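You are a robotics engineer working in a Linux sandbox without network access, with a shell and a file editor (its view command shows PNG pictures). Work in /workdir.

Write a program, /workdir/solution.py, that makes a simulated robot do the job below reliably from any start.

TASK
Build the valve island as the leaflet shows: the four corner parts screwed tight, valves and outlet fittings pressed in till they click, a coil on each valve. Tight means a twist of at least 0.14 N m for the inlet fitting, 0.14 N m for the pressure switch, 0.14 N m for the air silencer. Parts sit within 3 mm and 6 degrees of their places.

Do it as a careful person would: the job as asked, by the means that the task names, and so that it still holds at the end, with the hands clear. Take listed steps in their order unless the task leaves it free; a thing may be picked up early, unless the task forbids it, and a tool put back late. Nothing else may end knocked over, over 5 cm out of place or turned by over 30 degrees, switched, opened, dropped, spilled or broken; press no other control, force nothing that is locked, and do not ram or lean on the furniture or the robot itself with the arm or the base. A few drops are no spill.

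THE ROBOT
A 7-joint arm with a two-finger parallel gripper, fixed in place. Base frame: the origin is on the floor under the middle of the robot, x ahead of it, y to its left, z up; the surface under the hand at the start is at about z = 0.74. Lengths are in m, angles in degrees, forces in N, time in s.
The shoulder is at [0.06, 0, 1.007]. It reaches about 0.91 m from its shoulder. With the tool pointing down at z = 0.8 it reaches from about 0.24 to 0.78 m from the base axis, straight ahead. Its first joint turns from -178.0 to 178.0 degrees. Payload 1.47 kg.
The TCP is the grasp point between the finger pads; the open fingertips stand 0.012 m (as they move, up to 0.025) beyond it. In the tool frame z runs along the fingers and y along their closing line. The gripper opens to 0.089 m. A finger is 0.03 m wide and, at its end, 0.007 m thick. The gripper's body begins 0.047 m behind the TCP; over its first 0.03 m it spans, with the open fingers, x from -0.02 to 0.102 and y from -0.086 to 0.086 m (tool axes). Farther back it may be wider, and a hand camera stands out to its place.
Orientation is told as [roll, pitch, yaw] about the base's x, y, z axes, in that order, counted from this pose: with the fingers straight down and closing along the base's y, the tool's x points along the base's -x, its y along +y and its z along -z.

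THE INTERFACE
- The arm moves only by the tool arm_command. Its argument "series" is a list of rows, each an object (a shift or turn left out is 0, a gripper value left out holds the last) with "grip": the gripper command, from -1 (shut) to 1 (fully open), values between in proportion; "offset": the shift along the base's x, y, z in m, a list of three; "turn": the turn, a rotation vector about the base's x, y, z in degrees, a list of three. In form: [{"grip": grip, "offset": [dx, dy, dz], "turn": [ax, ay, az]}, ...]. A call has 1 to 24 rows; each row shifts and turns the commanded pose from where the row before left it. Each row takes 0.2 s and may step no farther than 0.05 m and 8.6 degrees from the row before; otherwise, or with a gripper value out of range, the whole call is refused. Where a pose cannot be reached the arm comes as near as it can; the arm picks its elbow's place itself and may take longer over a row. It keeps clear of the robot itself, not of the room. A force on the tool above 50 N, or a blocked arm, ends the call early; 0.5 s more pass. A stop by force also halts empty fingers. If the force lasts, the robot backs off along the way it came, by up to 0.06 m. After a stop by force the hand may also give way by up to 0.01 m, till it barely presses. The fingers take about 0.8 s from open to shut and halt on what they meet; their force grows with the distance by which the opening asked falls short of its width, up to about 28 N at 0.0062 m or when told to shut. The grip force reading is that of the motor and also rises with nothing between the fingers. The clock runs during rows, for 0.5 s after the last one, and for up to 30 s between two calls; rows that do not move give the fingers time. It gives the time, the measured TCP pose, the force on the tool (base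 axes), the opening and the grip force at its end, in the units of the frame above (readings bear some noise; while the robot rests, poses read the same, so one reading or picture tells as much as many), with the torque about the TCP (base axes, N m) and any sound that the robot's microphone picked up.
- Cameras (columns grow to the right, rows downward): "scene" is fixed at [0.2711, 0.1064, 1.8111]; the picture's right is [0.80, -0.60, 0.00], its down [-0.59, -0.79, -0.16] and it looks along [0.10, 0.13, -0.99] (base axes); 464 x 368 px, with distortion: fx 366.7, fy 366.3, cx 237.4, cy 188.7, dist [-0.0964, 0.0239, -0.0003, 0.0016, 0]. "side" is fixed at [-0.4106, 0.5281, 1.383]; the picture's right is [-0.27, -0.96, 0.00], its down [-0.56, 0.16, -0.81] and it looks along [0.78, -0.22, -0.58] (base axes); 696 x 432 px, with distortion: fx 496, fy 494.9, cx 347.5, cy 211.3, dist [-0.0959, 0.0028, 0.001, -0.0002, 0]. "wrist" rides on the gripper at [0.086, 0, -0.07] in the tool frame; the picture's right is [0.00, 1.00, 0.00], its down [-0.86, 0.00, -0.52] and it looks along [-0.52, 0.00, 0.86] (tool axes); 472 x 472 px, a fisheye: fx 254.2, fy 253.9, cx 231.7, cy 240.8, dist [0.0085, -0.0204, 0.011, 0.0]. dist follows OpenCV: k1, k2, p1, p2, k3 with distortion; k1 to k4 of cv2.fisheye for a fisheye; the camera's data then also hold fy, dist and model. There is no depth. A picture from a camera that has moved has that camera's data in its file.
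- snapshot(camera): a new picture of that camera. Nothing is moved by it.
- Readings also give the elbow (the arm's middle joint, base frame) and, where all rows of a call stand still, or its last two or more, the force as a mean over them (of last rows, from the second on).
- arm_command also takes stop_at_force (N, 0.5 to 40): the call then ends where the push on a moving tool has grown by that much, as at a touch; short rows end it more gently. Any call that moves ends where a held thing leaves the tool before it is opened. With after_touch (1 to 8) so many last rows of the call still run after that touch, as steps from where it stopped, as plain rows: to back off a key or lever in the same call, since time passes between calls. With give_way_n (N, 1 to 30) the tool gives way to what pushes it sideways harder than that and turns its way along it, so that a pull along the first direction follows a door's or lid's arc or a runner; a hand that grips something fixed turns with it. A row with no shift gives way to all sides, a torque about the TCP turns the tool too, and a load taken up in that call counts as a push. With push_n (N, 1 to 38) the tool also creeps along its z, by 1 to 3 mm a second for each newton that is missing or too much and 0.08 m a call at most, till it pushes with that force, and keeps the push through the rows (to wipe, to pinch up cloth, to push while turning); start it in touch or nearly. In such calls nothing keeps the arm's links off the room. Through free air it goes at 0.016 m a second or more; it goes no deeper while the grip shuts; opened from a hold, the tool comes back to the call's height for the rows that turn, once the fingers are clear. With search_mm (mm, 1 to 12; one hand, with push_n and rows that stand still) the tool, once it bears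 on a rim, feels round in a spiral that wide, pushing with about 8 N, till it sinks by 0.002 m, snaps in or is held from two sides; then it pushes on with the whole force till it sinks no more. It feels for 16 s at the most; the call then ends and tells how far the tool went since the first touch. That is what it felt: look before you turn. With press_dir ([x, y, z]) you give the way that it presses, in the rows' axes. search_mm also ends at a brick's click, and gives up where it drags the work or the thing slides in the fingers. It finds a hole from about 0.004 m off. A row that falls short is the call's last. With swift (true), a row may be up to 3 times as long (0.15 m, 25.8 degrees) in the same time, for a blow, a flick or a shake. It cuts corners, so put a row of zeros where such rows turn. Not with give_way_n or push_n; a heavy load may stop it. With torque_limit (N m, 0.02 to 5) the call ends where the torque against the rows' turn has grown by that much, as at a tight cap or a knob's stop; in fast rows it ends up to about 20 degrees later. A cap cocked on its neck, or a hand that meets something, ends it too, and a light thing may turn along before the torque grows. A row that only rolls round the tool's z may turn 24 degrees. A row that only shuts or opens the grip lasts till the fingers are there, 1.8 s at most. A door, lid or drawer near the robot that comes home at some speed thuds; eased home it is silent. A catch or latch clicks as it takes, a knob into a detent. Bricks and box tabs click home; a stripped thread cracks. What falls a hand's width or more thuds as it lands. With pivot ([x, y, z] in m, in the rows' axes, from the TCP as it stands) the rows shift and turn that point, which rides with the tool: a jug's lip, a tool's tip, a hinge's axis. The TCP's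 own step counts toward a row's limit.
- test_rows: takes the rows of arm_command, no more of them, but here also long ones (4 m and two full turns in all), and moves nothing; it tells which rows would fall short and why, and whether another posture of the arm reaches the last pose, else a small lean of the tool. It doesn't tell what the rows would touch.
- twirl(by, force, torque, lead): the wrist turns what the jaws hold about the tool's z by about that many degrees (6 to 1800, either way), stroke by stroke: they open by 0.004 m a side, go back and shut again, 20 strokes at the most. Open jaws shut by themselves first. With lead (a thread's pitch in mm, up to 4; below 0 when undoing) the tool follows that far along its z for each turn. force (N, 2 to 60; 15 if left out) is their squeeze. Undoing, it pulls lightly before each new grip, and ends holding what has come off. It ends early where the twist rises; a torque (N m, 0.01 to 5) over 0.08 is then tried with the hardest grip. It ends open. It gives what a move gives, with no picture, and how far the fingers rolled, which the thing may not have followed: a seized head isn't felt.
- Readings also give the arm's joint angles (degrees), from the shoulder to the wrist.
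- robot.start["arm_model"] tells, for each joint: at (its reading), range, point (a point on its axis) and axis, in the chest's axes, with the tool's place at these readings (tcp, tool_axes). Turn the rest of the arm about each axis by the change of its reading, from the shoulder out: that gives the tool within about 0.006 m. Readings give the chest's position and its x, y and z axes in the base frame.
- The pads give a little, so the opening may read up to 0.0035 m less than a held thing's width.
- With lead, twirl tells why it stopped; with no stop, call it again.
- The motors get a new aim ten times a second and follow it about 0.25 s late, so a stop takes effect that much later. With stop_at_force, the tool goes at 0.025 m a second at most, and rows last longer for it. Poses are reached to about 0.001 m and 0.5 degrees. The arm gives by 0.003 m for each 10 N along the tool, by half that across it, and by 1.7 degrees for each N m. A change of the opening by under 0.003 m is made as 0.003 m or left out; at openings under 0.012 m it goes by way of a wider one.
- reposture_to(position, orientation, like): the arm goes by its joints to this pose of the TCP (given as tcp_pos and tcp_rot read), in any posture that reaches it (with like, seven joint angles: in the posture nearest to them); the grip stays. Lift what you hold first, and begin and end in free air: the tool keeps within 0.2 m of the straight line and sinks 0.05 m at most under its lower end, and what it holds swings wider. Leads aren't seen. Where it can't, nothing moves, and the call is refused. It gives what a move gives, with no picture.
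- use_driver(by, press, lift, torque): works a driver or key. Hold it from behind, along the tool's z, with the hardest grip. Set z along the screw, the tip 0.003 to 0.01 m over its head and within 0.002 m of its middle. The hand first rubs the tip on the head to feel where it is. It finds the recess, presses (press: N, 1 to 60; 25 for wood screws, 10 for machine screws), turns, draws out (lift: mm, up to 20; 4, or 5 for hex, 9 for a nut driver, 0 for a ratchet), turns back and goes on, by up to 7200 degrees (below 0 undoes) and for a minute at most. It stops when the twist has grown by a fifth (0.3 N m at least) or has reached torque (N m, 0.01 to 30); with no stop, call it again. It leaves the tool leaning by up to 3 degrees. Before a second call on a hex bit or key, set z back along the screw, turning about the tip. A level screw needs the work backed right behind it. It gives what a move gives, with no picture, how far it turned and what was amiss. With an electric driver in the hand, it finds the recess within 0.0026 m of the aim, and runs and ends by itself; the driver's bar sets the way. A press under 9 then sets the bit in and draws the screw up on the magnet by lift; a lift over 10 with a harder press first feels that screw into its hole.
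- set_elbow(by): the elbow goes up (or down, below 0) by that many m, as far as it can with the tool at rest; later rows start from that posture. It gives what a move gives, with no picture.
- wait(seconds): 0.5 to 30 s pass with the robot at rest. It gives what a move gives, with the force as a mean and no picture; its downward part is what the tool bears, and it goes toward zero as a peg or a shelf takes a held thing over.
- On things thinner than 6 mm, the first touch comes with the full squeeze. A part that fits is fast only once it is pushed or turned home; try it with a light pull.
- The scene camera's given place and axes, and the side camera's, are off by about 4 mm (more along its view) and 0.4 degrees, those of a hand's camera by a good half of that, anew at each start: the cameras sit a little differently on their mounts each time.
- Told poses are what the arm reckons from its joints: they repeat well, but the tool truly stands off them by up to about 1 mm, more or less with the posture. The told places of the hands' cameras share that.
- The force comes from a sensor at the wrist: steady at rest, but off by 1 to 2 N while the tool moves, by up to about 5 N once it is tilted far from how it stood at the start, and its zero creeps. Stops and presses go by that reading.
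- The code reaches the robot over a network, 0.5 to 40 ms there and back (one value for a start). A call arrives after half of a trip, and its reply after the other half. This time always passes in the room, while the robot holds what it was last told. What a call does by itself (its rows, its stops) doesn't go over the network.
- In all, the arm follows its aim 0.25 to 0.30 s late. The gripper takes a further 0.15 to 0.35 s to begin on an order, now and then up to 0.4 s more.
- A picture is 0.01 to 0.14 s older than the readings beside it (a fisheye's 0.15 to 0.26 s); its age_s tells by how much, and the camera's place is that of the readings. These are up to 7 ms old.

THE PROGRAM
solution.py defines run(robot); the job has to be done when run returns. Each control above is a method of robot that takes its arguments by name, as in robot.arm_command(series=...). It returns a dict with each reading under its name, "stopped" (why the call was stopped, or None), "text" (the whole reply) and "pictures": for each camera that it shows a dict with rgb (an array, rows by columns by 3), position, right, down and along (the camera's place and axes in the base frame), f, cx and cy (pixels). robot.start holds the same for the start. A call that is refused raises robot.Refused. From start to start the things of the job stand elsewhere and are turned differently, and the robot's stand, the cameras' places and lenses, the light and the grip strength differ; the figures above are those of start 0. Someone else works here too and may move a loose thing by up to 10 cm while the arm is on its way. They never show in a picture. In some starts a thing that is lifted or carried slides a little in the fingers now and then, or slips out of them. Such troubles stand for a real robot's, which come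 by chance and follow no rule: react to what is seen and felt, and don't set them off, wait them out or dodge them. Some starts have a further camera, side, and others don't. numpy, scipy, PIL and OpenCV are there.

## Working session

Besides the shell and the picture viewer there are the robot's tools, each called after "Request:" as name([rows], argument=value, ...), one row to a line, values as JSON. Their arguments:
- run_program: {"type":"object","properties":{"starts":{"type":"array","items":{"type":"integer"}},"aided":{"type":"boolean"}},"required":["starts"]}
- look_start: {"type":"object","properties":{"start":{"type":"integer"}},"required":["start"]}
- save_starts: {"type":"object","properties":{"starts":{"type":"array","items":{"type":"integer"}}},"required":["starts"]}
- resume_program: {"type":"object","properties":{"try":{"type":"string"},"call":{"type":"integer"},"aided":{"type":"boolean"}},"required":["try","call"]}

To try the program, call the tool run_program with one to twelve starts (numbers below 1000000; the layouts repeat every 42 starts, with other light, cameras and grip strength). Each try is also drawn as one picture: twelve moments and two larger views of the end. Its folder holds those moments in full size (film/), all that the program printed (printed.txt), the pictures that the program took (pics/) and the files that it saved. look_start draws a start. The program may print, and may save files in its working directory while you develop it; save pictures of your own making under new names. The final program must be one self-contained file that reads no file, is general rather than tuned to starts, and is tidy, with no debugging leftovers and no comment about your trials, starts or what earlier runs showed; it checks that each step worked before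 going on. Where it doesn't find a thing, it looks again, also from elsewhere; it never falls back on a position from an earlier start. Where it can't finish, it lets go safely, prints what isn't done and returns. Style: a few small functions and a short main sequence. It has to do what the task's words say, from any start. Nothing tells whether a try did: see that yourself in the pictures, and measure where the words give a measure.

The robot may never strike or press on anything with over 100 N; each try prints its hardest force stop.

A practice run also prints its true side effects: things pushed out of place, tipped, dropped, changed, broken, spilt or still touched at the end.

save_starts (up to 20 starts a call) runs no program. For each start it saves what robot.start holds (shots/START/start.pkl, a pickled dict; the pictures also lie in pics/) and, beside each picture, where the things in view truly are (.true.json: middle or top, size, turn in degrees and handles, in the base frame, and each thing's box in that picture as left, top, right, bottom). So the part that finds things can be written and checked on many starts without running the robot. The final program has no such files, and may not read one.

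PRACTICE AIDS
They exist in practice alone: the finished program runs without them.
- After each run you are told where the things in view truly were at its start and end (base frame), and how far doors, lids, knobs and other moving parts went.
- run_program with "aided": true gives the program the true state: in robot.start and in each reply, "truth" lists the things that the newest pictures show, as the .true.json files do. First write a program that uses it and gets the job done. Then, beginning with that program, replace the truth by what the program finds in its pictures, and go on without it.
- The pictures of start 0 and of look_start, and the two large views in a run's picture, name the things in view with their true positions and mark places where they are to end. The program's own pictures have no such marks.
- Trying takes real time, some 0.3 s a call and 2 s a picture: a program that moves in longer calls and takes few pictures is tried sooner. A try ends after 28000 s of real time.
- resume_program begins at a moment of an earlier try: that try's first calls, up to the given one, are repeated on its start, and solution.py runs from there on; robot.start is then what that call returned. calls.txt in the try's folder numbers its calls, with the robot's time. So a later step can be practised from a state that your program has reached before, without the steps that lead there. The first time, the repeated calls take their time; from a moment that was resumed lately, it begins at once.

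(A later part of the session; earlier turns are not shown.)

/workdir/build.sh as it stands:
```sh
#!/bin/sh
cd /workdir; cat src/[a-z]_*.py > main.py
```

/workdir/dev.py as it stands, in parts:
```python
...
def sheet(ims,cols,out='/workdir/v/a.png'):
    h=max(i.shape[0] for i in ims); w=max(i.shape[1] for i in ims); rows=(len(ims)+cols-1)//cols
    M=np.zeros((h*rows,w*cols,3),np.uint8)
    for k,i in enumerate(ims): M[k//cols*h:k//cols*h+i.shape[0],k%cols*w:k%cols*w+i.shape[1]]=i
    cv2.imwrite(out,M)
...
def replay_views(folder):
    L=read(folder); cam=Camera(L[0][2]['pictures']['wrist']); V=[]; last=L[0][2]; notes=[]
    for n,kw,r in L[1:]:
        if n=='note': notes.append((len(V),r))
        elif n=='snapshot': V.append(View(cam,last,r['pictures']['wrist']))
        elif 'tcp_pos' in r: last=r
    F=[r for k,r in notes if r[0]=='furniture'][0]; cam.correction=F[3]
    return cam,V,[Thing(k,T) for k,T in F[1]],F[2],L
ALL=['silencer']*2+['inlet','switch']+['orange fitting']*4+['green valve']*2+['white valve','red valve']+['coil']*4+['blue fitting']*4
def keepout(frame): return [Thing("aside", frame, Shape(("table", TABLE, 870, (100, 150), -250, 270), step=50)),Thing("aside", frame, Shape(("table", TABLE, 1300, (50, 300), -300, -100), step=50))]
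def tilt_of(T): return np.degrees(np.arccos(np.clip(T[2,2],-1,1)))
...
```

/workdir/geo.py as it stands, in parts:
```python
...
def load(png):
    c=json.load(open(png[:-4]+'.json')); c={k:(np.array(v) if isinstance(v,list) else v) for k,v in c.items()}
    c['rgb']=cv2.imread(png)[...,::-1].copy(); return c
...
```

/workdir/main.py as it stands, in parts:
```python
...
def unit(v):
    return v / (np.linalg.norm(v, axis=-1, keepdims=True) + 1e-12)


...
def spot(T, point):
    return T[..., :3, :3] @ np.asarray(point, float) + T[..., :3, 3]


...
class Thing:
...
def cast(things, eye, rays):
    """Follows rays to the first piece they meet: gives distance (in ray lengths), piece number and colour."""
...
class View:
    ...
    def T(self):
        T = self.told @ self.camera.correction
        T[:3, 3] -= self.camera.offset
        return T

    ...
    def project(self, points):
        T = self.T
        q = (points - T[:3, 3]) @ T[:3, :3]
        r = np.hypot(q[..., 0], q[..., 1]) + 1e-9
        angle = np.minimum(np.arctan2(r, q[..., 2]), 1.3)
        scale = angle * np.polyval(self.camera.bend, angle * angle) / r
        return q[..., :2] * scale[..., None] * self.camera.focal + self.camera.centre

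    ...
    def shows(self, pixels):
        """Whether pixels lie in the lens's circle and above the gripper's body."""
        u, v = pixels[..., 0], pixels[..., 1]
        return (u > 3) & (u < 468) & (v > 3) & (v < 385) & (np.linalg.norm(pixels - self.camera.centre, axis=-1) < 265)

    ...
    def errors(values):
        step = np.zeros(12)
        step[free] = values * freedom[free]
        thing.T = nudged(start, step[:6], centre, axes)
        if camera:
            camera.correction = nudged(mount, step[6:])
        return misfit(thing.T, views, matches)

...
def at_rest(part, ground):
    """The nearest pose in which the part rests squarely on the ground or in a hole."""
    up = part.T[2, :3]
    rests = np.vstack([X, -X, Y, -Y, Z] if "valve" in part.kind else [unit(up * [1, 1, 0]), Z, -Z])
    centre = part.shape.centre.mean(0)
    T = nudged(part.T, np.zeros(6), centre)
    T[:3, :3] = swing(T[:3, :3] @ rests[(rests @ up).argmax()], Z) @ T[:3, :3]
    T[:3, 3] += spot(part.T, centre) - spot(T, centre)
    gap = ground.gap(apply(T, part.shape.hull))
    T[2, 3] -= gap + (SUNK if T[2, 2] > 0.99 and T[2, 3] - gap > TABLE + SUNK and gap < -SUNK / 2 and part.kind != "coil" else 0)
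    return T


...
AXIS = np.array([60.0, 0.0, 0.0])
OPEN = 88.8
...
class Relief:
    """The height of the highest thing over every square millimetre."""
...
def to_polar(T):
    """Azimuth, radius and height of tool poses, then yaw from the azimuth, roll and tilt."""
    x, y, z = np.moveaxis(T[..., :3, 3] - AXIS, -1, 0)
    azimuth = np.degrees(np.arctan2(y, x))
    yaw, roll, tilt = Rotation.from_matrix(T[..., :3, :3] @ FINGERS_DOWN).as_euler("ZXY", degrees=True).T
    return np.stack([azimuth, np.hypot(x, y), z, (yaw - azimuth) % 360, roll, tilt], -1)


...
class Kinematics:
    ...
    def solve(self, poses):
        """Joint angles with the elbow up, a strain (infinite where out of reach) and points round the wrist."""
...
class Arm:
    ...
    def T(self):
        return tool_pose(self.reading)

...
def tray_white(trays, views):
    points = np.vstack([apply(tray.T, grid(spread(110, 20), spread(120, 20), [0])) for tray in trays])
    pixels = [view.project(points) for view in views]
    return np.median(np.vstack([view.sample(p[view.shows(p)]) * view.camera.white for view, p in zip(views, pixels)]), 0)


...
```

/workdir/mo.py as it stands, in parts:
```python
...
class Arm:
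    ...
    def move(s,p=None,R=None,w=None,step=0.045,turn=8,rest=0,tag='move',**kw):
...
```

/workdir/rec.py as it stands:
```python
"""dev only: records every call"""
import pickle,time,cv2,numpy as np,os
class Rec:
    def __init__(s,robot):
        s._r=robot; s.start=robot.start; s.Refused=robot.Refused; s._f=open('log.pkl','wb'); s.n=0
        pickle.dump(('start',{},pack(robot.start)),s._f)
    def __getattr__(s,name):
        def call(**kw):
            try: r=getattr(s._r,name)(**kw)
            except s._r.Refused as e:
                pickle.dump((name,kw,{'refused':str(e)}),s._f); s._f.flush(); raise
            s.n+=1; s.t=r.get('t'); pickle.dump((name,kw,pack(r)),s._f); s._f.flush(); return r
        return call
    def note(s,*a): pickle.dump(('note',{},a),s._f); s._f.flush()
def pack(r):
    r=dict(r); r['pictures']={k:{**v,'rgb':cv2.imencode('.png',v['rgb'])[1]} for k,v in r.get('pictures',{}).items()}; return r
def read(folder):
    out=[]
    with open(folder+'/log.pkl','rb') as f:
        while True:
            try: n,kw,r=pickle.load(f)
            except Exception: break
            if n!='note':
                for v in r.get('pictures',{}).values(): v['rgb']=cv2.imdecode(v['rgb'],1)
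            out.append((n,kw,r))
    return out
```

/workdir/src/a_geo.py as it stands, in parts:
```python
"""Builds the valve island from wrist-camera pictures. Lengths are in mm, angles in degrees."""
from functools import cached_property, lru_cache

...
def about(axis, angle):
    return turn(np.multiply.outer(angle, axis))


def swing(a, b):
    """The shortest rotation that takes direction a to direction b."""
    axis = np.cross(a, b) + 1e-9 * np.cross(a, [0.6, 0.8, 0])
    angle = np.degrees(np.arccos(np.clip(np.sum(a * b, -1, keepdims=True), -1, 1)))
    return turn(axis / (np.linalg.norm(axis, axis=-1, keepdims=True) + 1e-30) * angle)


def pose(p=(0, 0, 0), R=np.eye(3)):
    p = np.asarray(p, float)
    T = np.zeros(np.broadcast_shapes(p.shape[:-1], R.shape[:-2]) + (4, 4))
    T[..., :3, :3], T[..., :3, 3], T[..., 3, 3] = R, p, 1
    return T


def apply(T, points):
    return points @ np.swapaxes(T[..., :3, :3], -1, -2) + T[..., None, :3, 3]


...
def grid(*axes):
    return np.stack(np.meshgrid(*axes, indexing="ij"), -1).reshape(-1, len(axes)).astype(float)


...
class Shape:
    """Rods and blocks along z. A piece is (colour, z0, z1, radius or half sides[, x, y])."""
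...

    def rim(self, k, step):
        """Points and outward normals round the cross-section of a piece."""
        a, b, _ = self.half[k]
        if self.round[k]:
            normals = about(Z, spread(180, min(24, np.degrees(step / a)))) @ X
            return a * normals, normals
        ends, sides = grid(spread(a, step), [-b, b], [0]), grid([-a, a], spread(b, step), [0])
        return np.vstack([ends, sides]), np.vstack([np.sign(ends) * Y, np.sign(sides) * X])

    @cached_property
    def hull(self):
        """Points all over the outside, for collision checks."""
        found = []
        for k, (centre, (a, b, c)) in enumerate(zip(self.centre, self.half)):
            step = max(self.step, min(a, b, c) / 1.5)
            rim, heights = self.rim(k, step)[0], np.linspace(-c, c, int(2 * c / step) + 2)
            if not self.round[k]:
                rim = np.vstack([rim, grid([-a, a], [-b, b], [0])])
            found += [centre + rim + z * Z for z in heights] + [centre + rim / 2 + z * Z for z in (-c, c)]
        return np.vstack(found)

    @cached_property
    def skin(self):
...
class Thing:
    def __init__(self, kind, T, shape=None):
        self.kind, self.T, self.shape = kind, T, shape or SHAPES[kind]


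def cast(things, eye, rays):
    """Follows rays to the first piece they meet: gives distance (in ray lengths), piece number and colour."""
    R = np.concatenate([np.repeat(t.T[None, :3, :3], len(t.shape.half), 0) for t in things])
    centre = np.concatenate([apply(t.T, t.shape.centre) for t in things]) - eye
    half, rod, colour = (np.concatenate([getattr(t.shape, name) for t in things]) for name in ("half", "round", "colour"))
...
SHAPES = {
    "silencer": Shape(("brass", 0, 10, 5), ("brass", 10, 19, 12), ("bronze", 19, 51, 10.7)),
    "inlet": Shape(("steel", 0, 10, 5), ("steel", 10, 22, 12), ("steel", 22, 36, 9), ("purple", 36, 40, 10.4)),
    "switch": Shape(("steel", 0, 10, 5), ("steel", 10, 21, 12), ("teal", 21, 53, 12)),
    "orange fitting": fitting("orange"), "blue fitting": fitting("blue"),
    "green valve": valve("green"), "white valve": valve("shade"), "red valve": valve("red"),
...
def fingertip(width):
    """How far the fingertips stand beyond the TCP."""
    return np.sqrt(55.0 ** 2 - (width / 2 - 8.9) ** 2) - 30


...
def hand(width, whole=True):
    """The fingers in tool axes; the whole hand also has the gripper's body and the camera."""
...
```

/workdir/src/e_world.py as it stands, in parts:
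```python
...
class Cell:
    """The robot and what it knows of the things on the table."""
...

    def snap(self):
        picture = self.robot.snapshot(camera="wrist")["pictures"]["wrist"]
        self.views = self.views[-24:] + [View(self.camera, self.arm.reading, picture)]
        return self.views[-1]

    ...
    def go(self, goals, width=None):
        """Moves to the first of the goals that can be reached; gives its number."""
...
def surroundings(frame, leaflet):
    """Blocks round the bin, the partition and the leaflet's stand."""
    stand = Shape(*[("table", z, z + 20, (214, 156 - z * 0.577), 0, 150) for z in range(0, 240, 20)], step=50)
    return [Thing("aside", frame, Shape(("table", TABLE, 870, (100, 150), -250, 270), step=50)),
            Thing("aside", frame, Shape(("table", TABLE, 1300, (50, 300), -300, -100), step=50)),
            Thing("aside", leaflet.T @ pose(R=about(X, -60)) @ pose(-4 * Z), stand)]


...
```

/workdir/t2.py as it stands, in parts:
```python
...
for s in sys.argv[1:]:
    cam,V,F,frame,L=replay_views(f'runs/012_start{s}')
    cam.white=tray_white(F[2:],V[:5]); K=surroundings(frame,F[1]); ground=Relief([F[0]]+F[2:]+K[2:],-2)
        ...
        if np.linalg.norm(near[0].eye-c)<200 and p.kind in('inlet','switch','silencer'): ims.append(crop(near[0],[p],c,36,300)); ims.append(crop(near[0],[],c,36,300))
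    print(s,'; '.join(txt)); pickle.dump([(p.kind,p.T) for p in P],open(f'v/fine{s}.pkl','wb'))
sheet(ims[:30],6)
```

View /workdir/v/a.png

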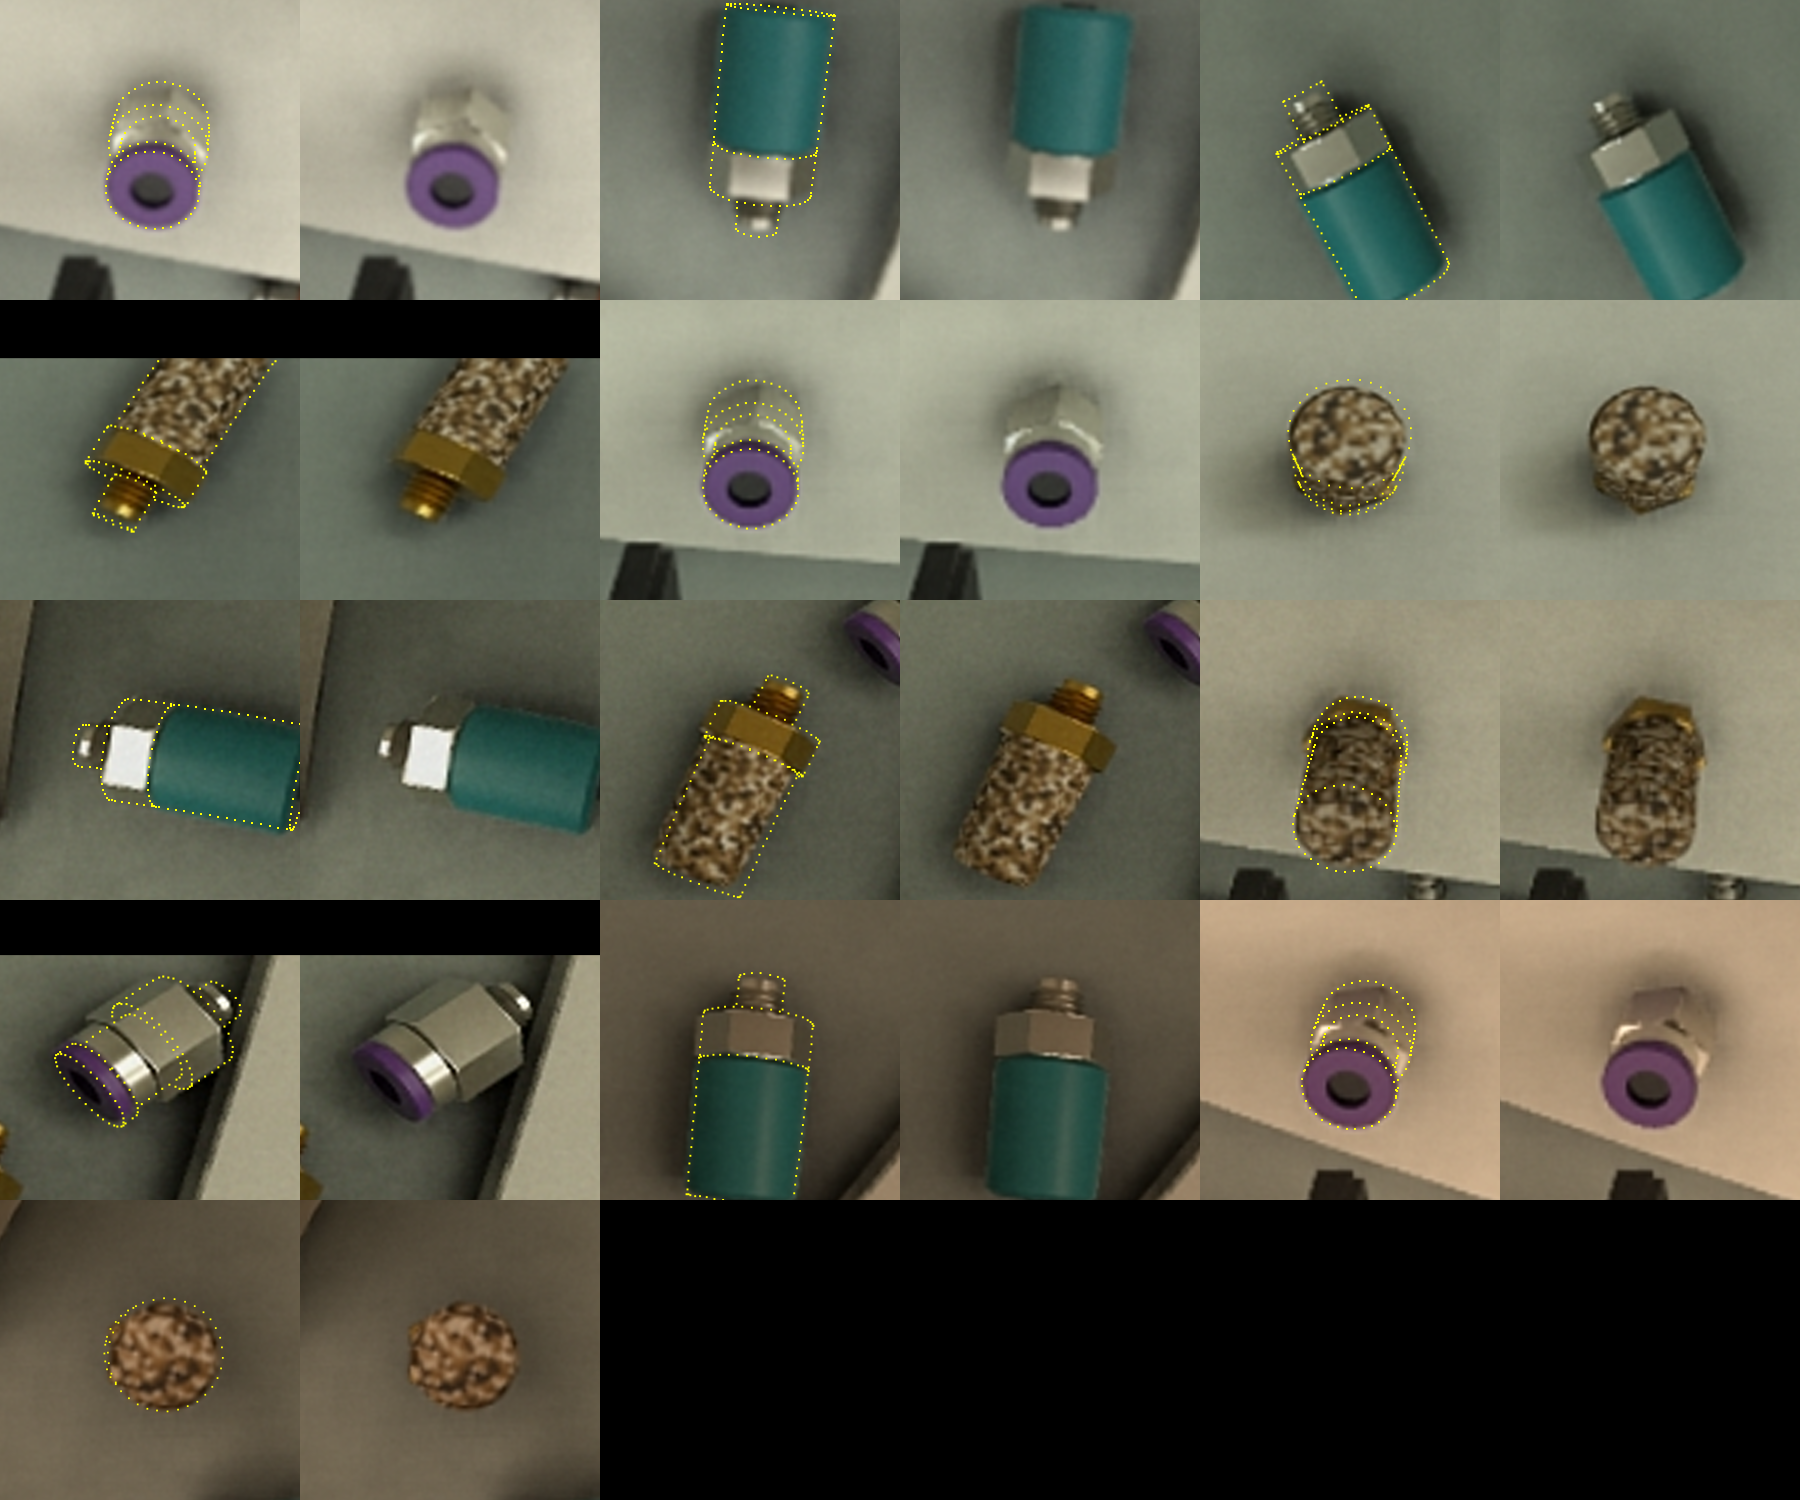

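```bash
cd /workdir && cat > t3.py <<'E'
from dev import *
ims=[]
for s in '0157':
    cam,V,F,frame,L=replay_views(f'runs/012_start{s}')
    cam.white=tray_white(F[2:],V[:5])
    P=[Thing(k,T) for k,T in pickle.load(open(f'v/fine{s}.pkl','rb'))]
    for p in P:
        if abs(tilt_of(p.T)-90)>6 or 'valve' in p.kind: continue
        c=spot(p.T,p.shape.centre.mean(0)); ax=p.T[:3,2]
        vs=[v for v in V[13:] if v.shows(v.project(c)) and np.linalg.norm(v.eye-c)<215 and abs(unit(v.eye-c)@ax)<.45 and cast([v.hand],v.eye,(c-v.eye)[None])[1][0]<0]
        if not vs: continue
        v=min(vs,key=lambda v:abs(unit(v.eye-c)@ax)); side=unit(np.cross(ax,v.eye-c))
        a,b=np.meshgrid(np.arange(-6,58,1/7),np.arange(-16,16,1/7))
        W=p.T[:3,3]+a[...,None]*ax+b[...,None]*side; px=v.project(W).astype(np.float32)
        i=cv2.remap(np.clip(v.raw/cam.white*230,0,255).astype(np.uint8),px[...,0],px[...,1],cv2.INTER_CUBIC)[...,::-1].copy()
        for z in range(0,56,5): i[:14 if z%10==0 else 7,(z+6)*7]=255; i[::4,(z+6)*7]=(255,255,255) if z%10==0 else i[::4,(z+6)*7]
        for r in (-10,-5,0,5,10): i[(r+16)*7,::6]=255
        cv2.putText(i,f'{s} {np.degrees(np.arcsin(unit(v.eye-c)@ax)):.0f}',(380,215),0,.5,(0,255,255))
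        ims.append((p.kind,i))
ims.sort(key=lambda t:t[0]); print([k for k,_ in ims])
sheet([i for k,i in ims if k in('inlet','silencer','switch')]+[i for k,i in ims if 'fitt' in k][:4]+[i for k,i in ims if k=='coil'][:2],4)
E
python3 t3.py
```

```text
['blue fitting', 'blue fitting', 'blue fitting', 'blue fitting', 'coil', 'coil', 'coil', 'inlet', 'orange fitting', 'orange fitting', 'orange fitting', 'silencer', 'silencer', 'silencer', 'switch', 'switch', 'switch', 'switch']
```

View /workdir/v/a.png

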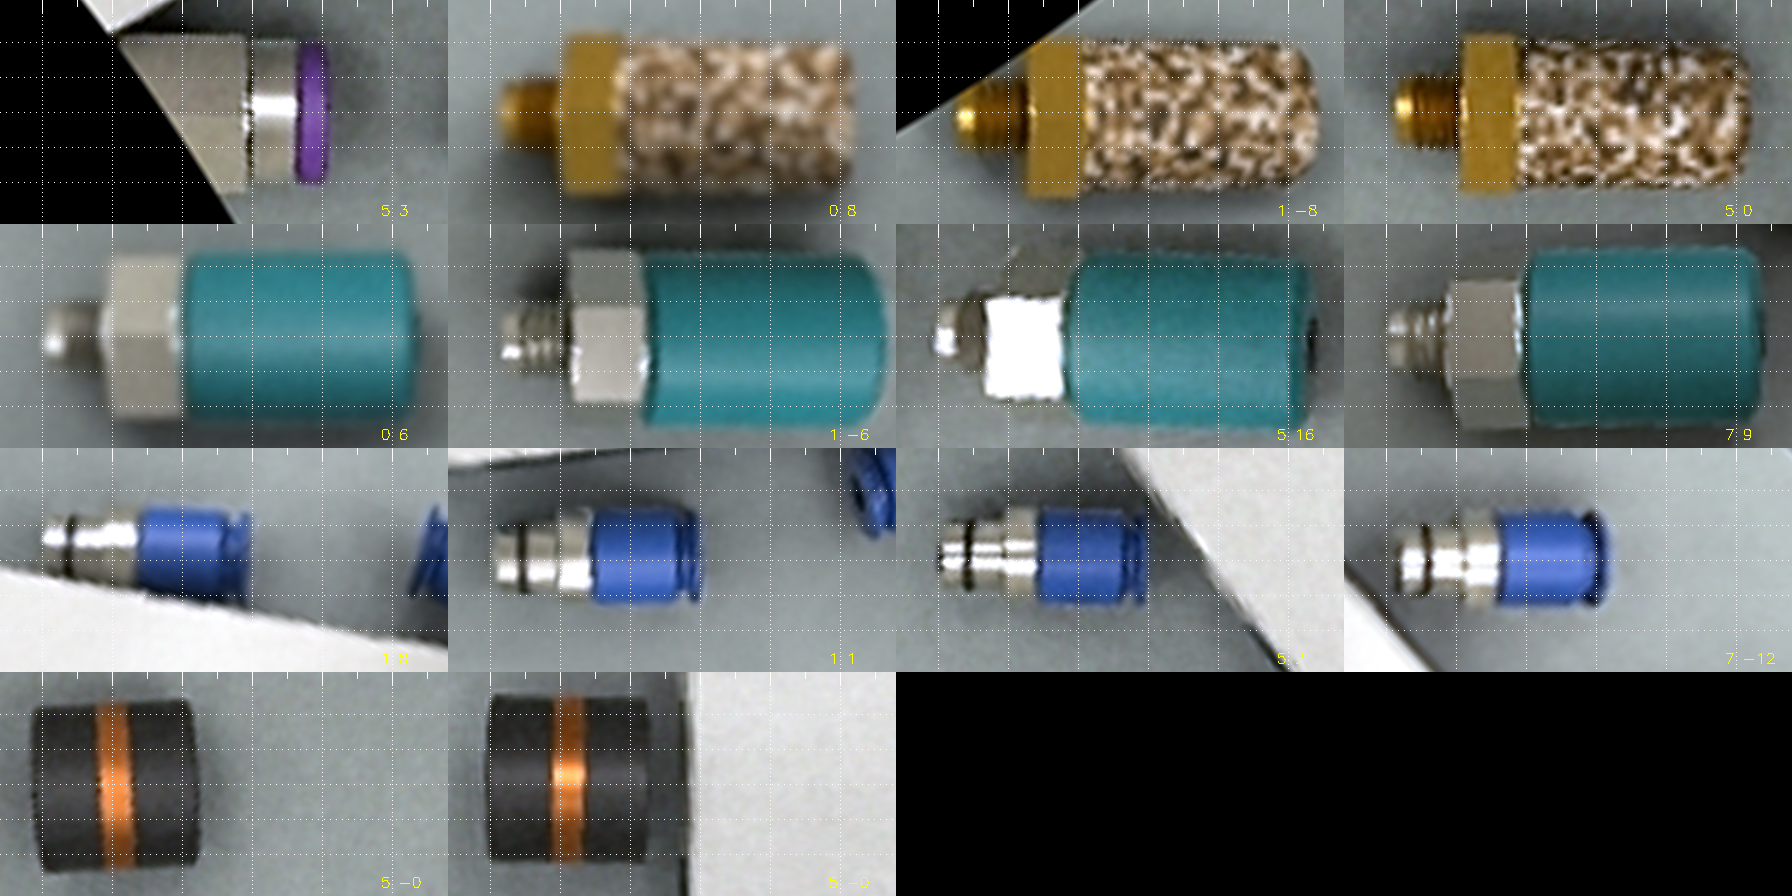

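```bash
cd /workdir && python3 - <<'E'
p='/workdir/src/a_geo.py'; s=open(p).read()
a=s.index('    "silencer": Shape('); b=s.index('    "orange fitting": fitting')
s=s[:a]+'''    "silencer": Shape(("brass", 0, 9, 5), ("brass", 9, 17, 11.8), ("bronze", 17, 33, 10.6), ("bronze", 33, 49, 10.1)),
    "inlet": Shape(("steel", 0, 9, 5), ("steel", 9, 27, 12), ("steel", 27, 34.3, 10.8), ("purple", 34.3, 38.5, 10.4)),
    "switch": Shape(("steel", 0, 9, 5), ("steel", 9, 20, 12), ("teal", 20, 52, 12)),
'''+s[b:]
open(p,'w').write(s)
E
./build.sh; python3 t2.py 0 1 5 7 | tr ';' '\n' | grep -E "sils|inli|swis" | tr '\n' ';'; cat > t3.py <<'E'
from dev import *
L=read('runs/012_start1')
for n,kw,r in L[1:9]: print(n,{k:(v if k not in('pictures','truth','text') else len(v)) for k,v in r.items()})
print(L[-2][2]['text'])
E
python3 t3.py | cut -c1-700; grep -il twirl runs/*/calls.txt
```

```text
 sils 752 90 0.51/0.52 ; inli 747 0 0.81/0.90 ; swis 752 90 0.69/0.70 ; sils 747 0 0.55/0.56 ; swis 752 90 0.73/0.73 ; sils 752 90 0.55/0.54 ; inli 747 0 0.81/0.85 ; sils 747 0 0.58/0.59 ; swis 752 90 0.60/0.63 ; sils 752 90 0.46/0.47 ; sils 747 0 0.58/0.62 ; inli 752 90 0.25/0.73 ; swis 752 90 0.69/0.71 ; inli 747 0 0.83/0.83 ; sils 740 0 0.51/0.56 ; sils 747 0 0.59/0.61 ;arm_command {'stopped': None, 'text': 415, 't': 1.2, 'tcp_pos': [0.4363, -0.1716, 1.0696], 'tcp_rot': [0.0, -0.1, 0.0], 'contact_force': [-0.4, -0.4, 0.0], 'ft_torque': [0.05, -0.07, 0.0], 'width': 0.0887, 'gripper_force': 0.1, 'joint angles': [-46.1, -13.6, 18.9, 113.6, 4.5, 79.3, 151.5], 'elbow': [0.058, 0.0269, 1.3031], "joints allow a turn about the tool's z of": [20.0, -330.0], 'chest position': [-0.0001, -0.0, 1.007], 'chest axes': [[1.0, 0.0, 0.0], [0.0, 1.0, 0.0], [0.0, 0.0, 1.0]], 'truth': 16, 'pictures': 0}
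reposture_to {'stopped': None, 'text': 351, 't': 3.1, 'tcp_pos': [0.4703, 0.0081, 1.0898], 'tcp_rot': [-0.3, 0.0, 91.1], 'contact_force': [0.1, 0.1, 0.2], 'ft_torque': [-0.01, 0.02, 0.0], 'width': 0.0887, 'gripper_force': 0.2, 'joint angles': [-0.2, -13.4, 1.1, 110.9, 0.3, 82.2, 89.8], 'elbow': [0.043, 0.0011, 1.304], 'chest position': [-0.0001, -0.0, 1.007], 'chest axes': [[1.0, 0.0, 0.0], [0.0, 1.0, 0.0], [0.0, 0.0, 1.0]], 'truth': 16, 'pictures': 0}
arm_command {'stopped': None, 'text': 441, 't': 4.5, 'tcp_pos': [0.4694, 0.0078, 1.09], 'tcp_rot': [0.2, -0.2, 90.9], 'contact_force': [-0.2, 0.0, 0.1], 'mean force': [-0.32, 0.13, 0.17], 'ft_torque': [0.0, -0.03, 0.0], 'width': 0.0887, 'gripper_force': 0.1, 'joint angles': [-0.3, -13.1, 1.1, 110.5, 0.5, 82.8, 89.8], 'elbow': [0.0451, 0.0008, 1.3042], "joints allow a turn about the tool's z of": [90.0, -270.0], 'chest position': [-0.0001, -0.0, 1.007], 'chest axes': [[1.0, 0.0, 0.0], [0.0, 1.0, 0.0], [0.0, 0.0, 1.0]], 'truth': 16, 'pictures': 0}
snapshot {'stopped': None, 'text': 5, 'taken': '', 'truth': 16, 'pictures': 1}
arm_command {'stopped': None, 'text': 451, 't': 8.3, 'tcp_pos': [0.3742, -0.263, 1.0899], 'tcp_rot': [0.4, -0.1, 50.3], 'contact_force': [-0.1, 0.5, 0.1], 'mean force': [-0.48, -0.3, -0.23], 'ft_torque': [-0.07, -0.02, 0.0], 'width': 0.0887, 'gripper_force': 0.1, 'joint angles': [-19.5, -13.6, -17.8, 110.2, -4.0, 83.2, 93.4], 'elbow': [0.0349, -0.0082, 1.3041], "joints allow a turn about the tool's z of": [80.0, -320.0], 'chest position': [-0.0001, -0.0, 1.007], 'chest axes': [[1.0, 0.0, 0.0], [0.0, 1.0, 0.0], [0.0, 0.0, 1.0]], 'truth': 16, 'pictures': 0}
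snapshot {'stopped': None, 'text': 5, 'taken': '', 'truth': 16, 'pictures': 1}
arm_command {'stopped': None, 'text': 450, 't': 10.4, 'tcp_pos': [0.4559, -0.1048, 1.0899], 'tcp_rot': [0.4, 0.0, 75.2], 'contact_force': [-0.1, -0.1, -0.2], 'mean force': [-0.14, 0.25, -0.24], 'ft_torque': [0.01, -0.02, 0.0], 'width': 0.0887, 'gripper_force': 0.1, 'joint angles': [-8.6, -12.9, -5.4, 110.2, -1.2, 83.1, 91.1], 'elbow': [0.045, -0.0029, 1.3041], "joints allow a turn about the tool's z of": [80.0, -270.0], 'chest position': [-0.0001, -0.0, 1.007], 'chest axes': [[1.0, 0.0, 0.0], [0.0, 1.0, 0.0], [0.0, 0.0, 1.0]], 'truth': 16, 'pictures': 0}
snapshot {'stopped': None, 'text': 5, 'taken': '', 'truth': 16, 'pictures': 1}
t: 94.0
tcp_pos: [0.4977, -0.2999, 0.8565]
tcp_rot: [0.4, 0.0, -173.6]
contact_force: [0.0, -0.2, -0.1]
mean force: [-0.11, -0.11, -0.26]
ft_torque: [0.04, 0.01, 0.0]
width: 0.0403
gripper_force: 0.0
joint angles: [83.1, -53.0, -101.0, 107.9, -56.6, 70.8, -4.8]
elbow: [0.0829, -0.244, 1.175]
joints allow a turn about the tool's z of: [200.0, -170.0]
chest position: [-0.0001, -0.0, 1.007]
chest axes: [[1.0, 0.0, 0.0], [0.0, 1.0, 0.0], [0.0, 0.0, 1.0]]
runs/010_start0/calls.txt
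runs/011_start0/calls.txt
```

```bash
cd /workdir && cat > t3.py <<'E'
from dev import *
for s in '0157':
    L=read('runs/012_start'+s)
    print(' '.join(f"{r['joint angles'][2]:.0f}/{r['elbow'][2]*1e3-1000:.0f}" for n,kw,r in L[1:] if n!='note' and 'joint angles' in r))
print(L[0][2]['arm_model']['range'])
E
python3 t3.py; grep -i -B1 -A1 twirl runs/011_start0/calls.txt | cut -c1-220 | head -20; grep -i -A3 "twirl\|rolled" runs/011_start0/printed.txt | cut -c1-300 | head -30
```

```text
1/304 2/304 3/304 -15/304 -5/304 11/304 21/303 9/278 12/304 9/279 2/204 9/303 -15/278 -50/301 -39/183 -78/272 -52/275 -34/195 -16/164 -42/118 -31/84 -50/205 -32/196
19/303 1/304 1/304 -18/304 -5/304 9/304 21/303 11/302 -9/294 -31/302 -19/269 -9/303 -26/176 -61/164 -96/194 -53/259 -71/193 -64/269 -79/200 -75/244 -82/168 -107/193 -100/141 -118/185 -118/185 -109/133 -107/237 -101/175
2/298 4/304 4/304 -16/304 -2/304 10/304 23/303 6/261 16/298 24/258 15/241 24/304 -5/296 -36/300 -31/232 1/296 -0/286 -7/303 -27/304 -26/299 -56/289 -29/230 -12/207 -43/170 -26/141 -52/238 -34/229
2/298 2/304 2/304 -16/304 -6/304 10/304 20/303 4/245 19/290 31/236 10/210 16/271 -2/303 -24/304 -20/174 -3/294 -3/283 -21/240 -5/217 -44/295 -36/282 -9/114 -4/131 -26/118 -13/157 -37/212 -19/191
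[[-175.0, 175.0], [-116.0, 118.0], [-175.0, 175.0], [-3.0, 181.0], [-175.0, 175.0], [-95.0, 178.0], [-175.0, 175.0]]
119 290.8 s snapshot
120 361.4 s twirl
121 373.6 s twirl
122 374.6 s wait
--
133 396.5 s snapshot
134 468.7 s twirl
135 481.4 s twirl
136 494.1 s twirl
137 495.1 s wait
twirl t 361.4 z 0.8152 [0.3 0.2] F [0.0, -0.2, 0.0] w 0.0321 the twist at the wrist rose to the torque asked for ['fingers rolled: 1031.0', 'strokes: 8', 'stopped: the twist at the wrist rose to the torque asked for']
twirl again t 373.6 z 0.8152 [0.1 0.1] F [0.0, -0.4, 0.0] w 0.0321 the twist at the wrist rose to the torque asked for ['fingers rolled: 1.0', 'strokes: 2', 'stopped: the twist at the wrist rose to the torque asked for']
    rest t 374.6 z 0.8153  F [-0.1, -0.3, 0.1] w 0.0321  []
inlet (0, -1.5) touch t 390.2 z 0.8165 [-0.3 -0.4] F [0.2, -1.0, 0.3] w 0.0208 stopped in row 6: the force on the tool changed by as much a []
    search t 396.4 z 0.8163 [-0.8 -0.3] F [0.4, -0.9, 0.3] w 0.0208 stopped in row 2: it sank and bears again, or is held from t ['the tool went since the first touch: [-0.0003, -0.0004, -0.0002]']
twirl t 468.7 z 0.8146 [0.7 1. ] F [0.0, -0.4, 0.1] w 0.0321  ['fingers rolled: 1024.0', 'strokes: 8']
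twirl t 481.4 z 0.8145 [1.  0.8] F [0.1, -0.5, 0.1] w 0.0321 the twist at the wrist rose to the torque asked for ['fingers rolled: 34.0', 'strokes: 2', 'stopped: the twist at the wrist rose to the torque asked for']
twirl again t 494.1 z 0.8144 [1.5 0.7] F [-0.1, -0.4, -0.1] w 0.0321 the twist at the wrist rose to the torque asked for ['fingers rolled: 11.0', 'strokes: 2', 'stopped: the twist at the wrist rose to the torque asked for']
    rest t 495.1 z 0.8143  F [-0.1, -0.3, 0.0] w 0.0321  []
```

```bash
cd /workdir && cat > src/f_plan.py <<'E'


# ---------------------------------------------------------------- planning grasps

# By family: the stretch of a part that takes the pads, and how far down it the fingertips reach for mounting.
GRIP_ZONE = {"fitting": (10, 29), "coil": (0, 22), "silencer": (19, 48), "switch": (21, 51), "inlet": (10, 38), "valve": (14, 42)}
TIP_LEVEL = {"fitting": 15, "coil": 6, "silencer": 24, "switch": 28, "inlet": 28, "valve": 26}

# T is the tool's pose in the part's frame; a square grasp meets two faces flat, so the part keeps its pose in the jaws.
Grasp = namedtuple("Grasp", "cost T width opening square")


def reachable(cell, poses, relief):
    """The arm's strain at tool poses and a little above them; infinite where it cannot go."""
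    _, strain, wrist = cell.arm.kinematics.solve(np.vstack([poses, pose(50 * Z) @ poses]))
    return np.where(relief.gap(wrist) > 0, strain, np.inf).reshape(2, -1).max(0)


def faces(part, line):
    """The points of a part (in its frame) that jaws closing along a line would meet, on either side."""
    low, high = GRIP_ZONE[part.family]
    hull = part.shape.hull[(part.shape.hull[:, 2] >= low) & (part.shape.hull[:, 2] <= high)]
    along = hull @ line
    return hull[along < along.min() + 1.2], hull[along > along.max() - 1.2]


def closing_lines(part):
    """Lines in the part's frame along which the jaws may close, each with whether that makes a square grasp."""
    up = part.T[2, :3]
    if part.family == "valve":
        square = [line for line in (X, Y) if abs(line @ up) < 0.3]
    elif abs(up[2]) > 0.96:
        return [(line, True) for line in about(Z, np.arange(0, 180, 15)) @ X]
    else:
        square = [unit(np.cross(up, Z))]
    level = about(up, np.arange(0, 180, 15)) @ unit(np.cross(up, np.cross((square + [X + 0.1 * Y])[0], up)))
    return [(line, True) for line in square] + [(line, False) for line in level if all(abs(line @ s) < 0.98 for s in square)]


def grasps(cell, part):
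    """Ways to take a part from above as it lies, best first."""
    found, others = [], cell.relief(1, part)
    for play, relief, extra in ((6, cell.relief(3), 0), (3, cell.relief(1), 0.4)):
        for line, square in closing_lines(part):
            sides, along = faces(part, line), part.shape.hull @ line
            middle, width = (sides[0].mean(0) + sides[1].mean(0)) / 2, (sides[1] @ line).max() - (sides[0] @ line).min()
            opening, tip = 2 * (np.abs(along - middle @ line).max() + play), fingertip(round(width))
            if opening > OPEN:
                continue
            y = part.T[:3, :3] @ line
            z = unit(y * y[2] - Z)
            flip, tilt, slide = grid([0, 180], np.arange(-60, 61, 5 if square else 20), np.arange(-18, 19, 4.5)).T
            R = np.c_[np.cross(y, z), y, z] @ about(Z, flip) @ about(Y, tilt)
            T = pose(spot(part.T, middle) - R[:, :, 0] * slide[:, None] - R[:, :, 2] * (tip - 12), R)
            gap = np.minimum(relief.gap(apply(T, hand(round(opening)).hull[::2])), others.gap(apply(T, hand(round(width), False).hull[::2])))
            T[:, 2, 3] += np.maximum(0, 2 - gap)
            contacts = [apply(np.linalg.inv(T) @ part.T, side) for side in sides]
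            hold = np.min([np.clip(np.minimum(15 - np.abs(c[..., 0]), 19 - np.abs(c[..., 2] - tip + 19)) / 3, 0, 1).mean(1) for c in contacts], 0)
            cost = extra + 2 * (0.7 - hold).clip(0) + np.abs(slide) / 60 + np.abs(tilt) / 150 + 0.5 * (not square)
            found += [Grasp(c, np.linalg.inv(part.T) @ t, width, opening, square) for c, t in zip(cost[hold > 0.25], T[hold > 0.25])]
    return feasible(cell, part, found)


def feasible(cell, part, found):
    strains = reachable(cell, part.T @ np.array([grasp.T for grasp in found]), cell.relief(3)) if found else []
    return sorted((g._replace(cost=g.cost + s) for g, s in zip(found, strains) if s < np.inf), key=lambda grasp: grasp.cost)


def mounting_grasps(cell, part, rise=0):
    """Grasps along an upright part's axis, best first; rise is how much higher than usual the fingertips may stay."""
    lines = [X] if part.family == "valve" else about(Z, np.arange(0, 180, 15)) @ X
    width = np.ptp(part.shape.hull[part.shape.hull[:, 2] > TIP_LEVEL[part.family], 0]) if part.family != "valve" else 22
    found = []
    for play, relief, extra in ((6, cell.relief(3), 0), (3, cell.relief(1), 0.4)):
        for y in np.vstack([lines, np.negative(lines)]):
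            T = pose(Z * (TIP_LEVEL[part.family] + fingertip(round(width))), np.c_[np.cross(y, -Z), y, -Z])
            lift = max(0, 2 - relief.gap(apply(part.T @ T, hand(round(width + 2 * play)).hull)))
            if lift < 6:
                found.append(Grasp(extra + lift / 10, pose(lift * Z) @ T, width, width + 2 * play, True))
    return feasible(cell, part, found)


def free_spots(cell, part):
    """Places on the trays, between their rows of holes, where a part can be set down; best first, with their costs."""
    spots = np.vstack([apply(tray.T, grid([-60, 0, 60], np.arange(-100, 101, 40), [0])) for tray in cell.trays])
    others = np.array([other.middle for other in cell.parts if other is not part] + [cell.manifold.middle])
    room = np.linalg.norm((spots[:, None] - others)[..., :2], axis=2).min(1)
    radius = np.linalg.norm((spots - AXIS)[:, :2], axis=1)
    cost = (np.abs(radius - 480) - 60).clip(0) / 150 + (80 - room).clip(0) / 40 + np.linalg.norm(spots - part.middle, axis=1) / 800
    best = [k for k in np.argsort(cost) if room[k] > 40][:8]
    return spots[best], cost[best]


def set_down_poses(cell, part, grasp, attitude):
    """Poses in which the part, so grasped, can be set down in an attitude (a rotation, free to yaw); best first."""
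    spots, costs = free_spots(cell, part)
    k, yaw = grid(np.arange(len(spots)), np.arange(0, 360, 20)).T
    R = about(Z, yaw) @ attitude
    poses = pose(spots[k.astype(int)] - R @ part.shape.centre.mean(0) * [1, 1, 0] - Z * (part.shape.hull @ attitude[2]).min(), R)
    relief, tools = cell.relief(3, part), poses @ grasp.T
    clear = np.flatnonzero(relief.gap(apply(tools, hand(round(grasp.opening)).hull[::2])) > 3)
    cost = costs[k.astype(int)][clear] + (reachable(cell, tools[clear], relief) if len(clear) else 0)
    return [(c, T) for c, T in sorted(zip(cost, poses[clear]), key=lambda pair: pair[0]) if c < np.inf]


def best_move(cell, part, options, attitude_for, most=12):
    """The cheapest of the grasps that lets the part be set down in the attitude that goes with it, and where."""
    moves = []
    for grasp in options:
        attitude = attitude_for(grasp)
        if (apply(grasp.T, hand(round(grasp.opening)).hull) @ attitude[2]).min() > (part.shape.hull @ attitude[2]).min() + 3:
            places = set_down_poses(cell, part, grasp, attitude)
            moves.append((grasp.cost + places[0][0], grasp, places) if places else (np.inf, None, None))
            if len(moves) == most:
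                break
    return min(moves, key=lambda move: move[0], default=(np.inf, None, None))[1:]


def plan_standing_up(cell, part, options):
    """A grasp and a pose that stand the part upright on a tray; the grasp is None if there is none."""
    upward = np.array([Z, -Z]) if part.family == "coil" else [Z]
    grasp, places = best_move(cell, part, [g for g in options if g.square], lambda g: swing(min(upward, key=lambda up: up @ g.T[:3, 2]), Z))
    return grasp, places and places[0][1]


def plan_laying_down(cell, part, options):
    """A grasp and a pose that lay the part on a tray so that it can be stood up next."""
    def lying(grasp):
        if abs(part.T[2, 2]) < 0.8:
            return at_rest(part, cell.ground())[:3, :3]
        across = np.cross(grasp.T[:3, 1], Z)
        return swing(-unit(across) * np.sign(across @ grasp.T[:3, 2] + 1e-6), Z)

    grasp, places = best_move(cell, part, options, lying, most=4)
    start = part.T
    try:
        for _, T in (places or [])[:18]:
            part.T = T
            if plan_standing_up(cell, part, grasps(cell, part))[0]:
                return grasp, T
    finally:
        part.T = start
    return None, None
E
python3 - <<'E'
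p='/workdir/src/a_geo.py'; s=open(p).read()
s=s.replace("from functools import","from collections import namedtuple\nfrom functools import")
s=s.replace('''        self.kind, self.T, self.shape = kind, T, shape or SHAPES[kind]
''','''        self.kind, self.T, self.shape = kind, T, shape or SHAPES[kind]
        self.family, self.seat = kind.split(" ")[-1], None

    @property
    def middle(self):
        return spot(self.T, self.shape.middle)
''')
s=s.replace('''    def rim(self, k, step):''','''    @cached_property
    def middle(self):
        volumes = self.half.prod(1)
        return volumes @ self.centre / volumes.sum()

    def rim(self, k, step):''')
open(p,'w').write(s)
for f in ('b_view','c_find','f_plan'):
    p=f'/workdir/src/{f}.py'; s=open(p).read()
    s=s.replace("shape.centre.mean(0)","shape.middle").replace('"valve" in part.kind','part.family == "valve"')
    open(p,'w').write(s)
p='/workdir/src/e_world.py'; s=open(p).read()
s=s.replace('''    def snap(self):''','''    def ground(self):
        """What parts can rest on, a little shrunk to allow for errors."""
        return Relief([self.manifold, *self.trays, *self.keep_out[2:]], -2)

    def snap(self):''')
open(p,'w').write(s)
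E
cat >> dev.py <<'E'
class FakeRobot:
    def __init__(s,start): s.start=start
def cell_of(s,parts='fine'):
    cam,V,F,frame,L=replay_views(f'runs/012_start{s}')
    cam.white=tray_white(F[2:],V[:5])
    c=Cell(FakeRobot(L[0][2])); c.camera=cam; c.manifold,c.leaflet,*c.trays=F; c.frame=frame; c.keep_out=surroundings(frame,F[1]); c.views=V
    c.parts=[Thing(k,T) for k,T in pickle.load(open(f'v/{parts}{s}.pkl','rb'))]
    return c
def tdesc(T):
    p=to_polar(T); return f"r{p[1]:.0f} z{p[2]:.0f} yaw{p[3]:.0f} roll{p[4]:.0f} tilt{p[5]:.0f}"
E
cat > t3.py <<'E'
from dev import *
for s in sys.argv[1:]:
    c=cell_of(s)
    for p in c.parts:
        t0=time.time()
        if p.T[2,2]>.99 and mounting_grasps(c,p): continue
        G=grasps(c,p); t1=time.time(); g,T=plan_standing_up(c,p,G); how='stand'
        if not g: g,T=plan_laying_down(c,p,G); how='lay'
        az=to_polar(pose(p.middle)); top=(np.degrees(np.arctan2(p.T[1,2],p.T[0,2]))-az[0]+180)%360-180
        print(s,p.kind,f'tilt{tilt_of(p.T):.0f} top{top:.0f}',len(G),f'{t1-t0:.1f}+{time.time()-t1:.1f}s',how,*((f'c{g.cost:.2f} w{g.width:.0f}/{g.opening:.0f} sq{g.square:d}',tdesc(p.T@g.T),'->',tdesc(T@g.T)) if g else ('NONE',)))
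E
./build.sh; python3 t3.py 0 1 5 7
```

```text
0 silencer tilt90 top-177 108 2.5+3.7s lay c0.82 w32/65 sq0 r799 z771 yaw138 roll-0 tilt40 -> r528 z787 yaw114 roll-0 tilt40
0 switch tilt90 top-59 334 1.6+4.5s lay c0.62 w24/36 sq1 r730 z772 yaw301 roll0 tilt-30 -> r537 z788 yaw106 roll-0 tilt-30
0 orange fitting tilt90 top-171 47 1.0+28.0s lay NONE
0 orange fitting tilt90 top-88 6 0.9+29.0s lay NONE
0 orange fitting tilt90 top-78 11 1.0+30.2s lay NONE
0 orange fitting tilt90 top-111 105 0.9+29.2s lay NONE
1 green valve tilt33 top-79 299 1.0+13.8s lay NONE
1 red valve tilt90 top-150 0 1.0+0.0s lay NONE
1 switch tilt90 top-117 1025 1.8+1.3s stand c0.14 w24/36 sq1 r646 z771 yaw64 roll0 tilt-20 -> r544 z796 yaw283 roll-0 tilt70
1 silencer tilt90 top-76 916 1.8+1.0s stand c0.87 w21/35 sq1 r698 z770 yaw105 roll0 tilt-15 -> r544 z797 yaw283 roll-0 tilt75
1 blue fitting tilt90 top159 1 0.9+0.0s lay NONE
1 blue fitting tilt90 top-41 48 0.9+28.9s lay NONE
5 switch tilt90 top-68 241 1.9+3.7s lay c0.62 w24/36 sq1 r714 z773 yaw113 roll0 tilt10 -> r591 z789 yaw261 roll0 tilt10
5 silencer tilt90 top107 654 1.5+0.2s stand c1.52 w21/29 sq1 r700 z773 yaw285 roll0 tilt-10 -> r588 z805 yaw267 roll0 tilt80
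5 inlet tilt90 top88 28 0.9+3.9s lay c0.98 w32/54 sq0 r706 z767 yaw208 roll0 tilt0 -> r590 z783 yaw207 roll0 tilt-0
5 coil tilt90 top-116 1121 1.8+0.4s stand c1.62 w22/34 sq1 r371 z771 yaw66 roll0 tilt-25 -> r505 z785 yaw88 roll0 tilt65
5 blue fitting tilt90 top125 6 0.9+28.7s lay NONE
5 blue fitting tilt90 top-2 66 1.0+29.9s lay NONE
5 blue fitting tilt90 top101 114 1.0+29.7s lay NONE
5 coil tilt90 top-53 336 1.1+34.3s lay NONE
7 green valve tilt0 top84 135 3.9+1.6s stand c0.79 w54/66 sq1 r786 z785 yaw231 roll0 tilt40 -> r578 z794 yaw258 roll0 tilt40
7 green valve tilt0 top46 479 1.9+1.4s stand c0.34 w54/66 sq1 r751 z784 yaw234 roll-0 tilt20 -> r580 z793 yaw278 roll0 tilt20
7 red valve tilt103 top-142 797 1.3+1.0s stand c1.80 w54/66 sq1 r491 z769 yaw39 roll-1 tilt-35 -> r584 z788 yaw76 roll0 tilt68
7 white valve tilt90 top-33 27 0.6+2.9s lay c1.12 w53/74 sq0 r621 z775 yaw282 roll0 tilt0 -> r580 z791 yaw269 roll-0 tilt0
7 switch tilt90 top137 58 1.0+3.3s lay c0.74 w29/79 sq0 r750 z771 yaw197 roll0 tilt20 -> r640 z787 yaw258 roll-0 tilt20
7 silencer tilt0 top-117 646 3.6+1.3s stand c0.14 w21/36 sq1 r772 z785 yaw205 roll-0 tilt20 -> r645 z801 yaw253 roll0 tilt20
7 coil tilt0 top130 1972 4.7+1.7s stand c0.14 w22/34 sq1 r726 z770 yaw137 roll0 tilt10 -> r582 z786 yaw67 roll0 tilt10
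7 coil tilt90 top-47 1146 1.5+0.3s stand c1.67 w22/28 sq1 r507 z771 yaw134 roll0 tilt-25 -> r586 z785 yaw72 roll0 tilt65
7 blue fitting tilt90 top168 121 1.0+28.3s lay NONE
7 orange fitting tilt90 top-156 170 1.0+28.2s lay NONE
```

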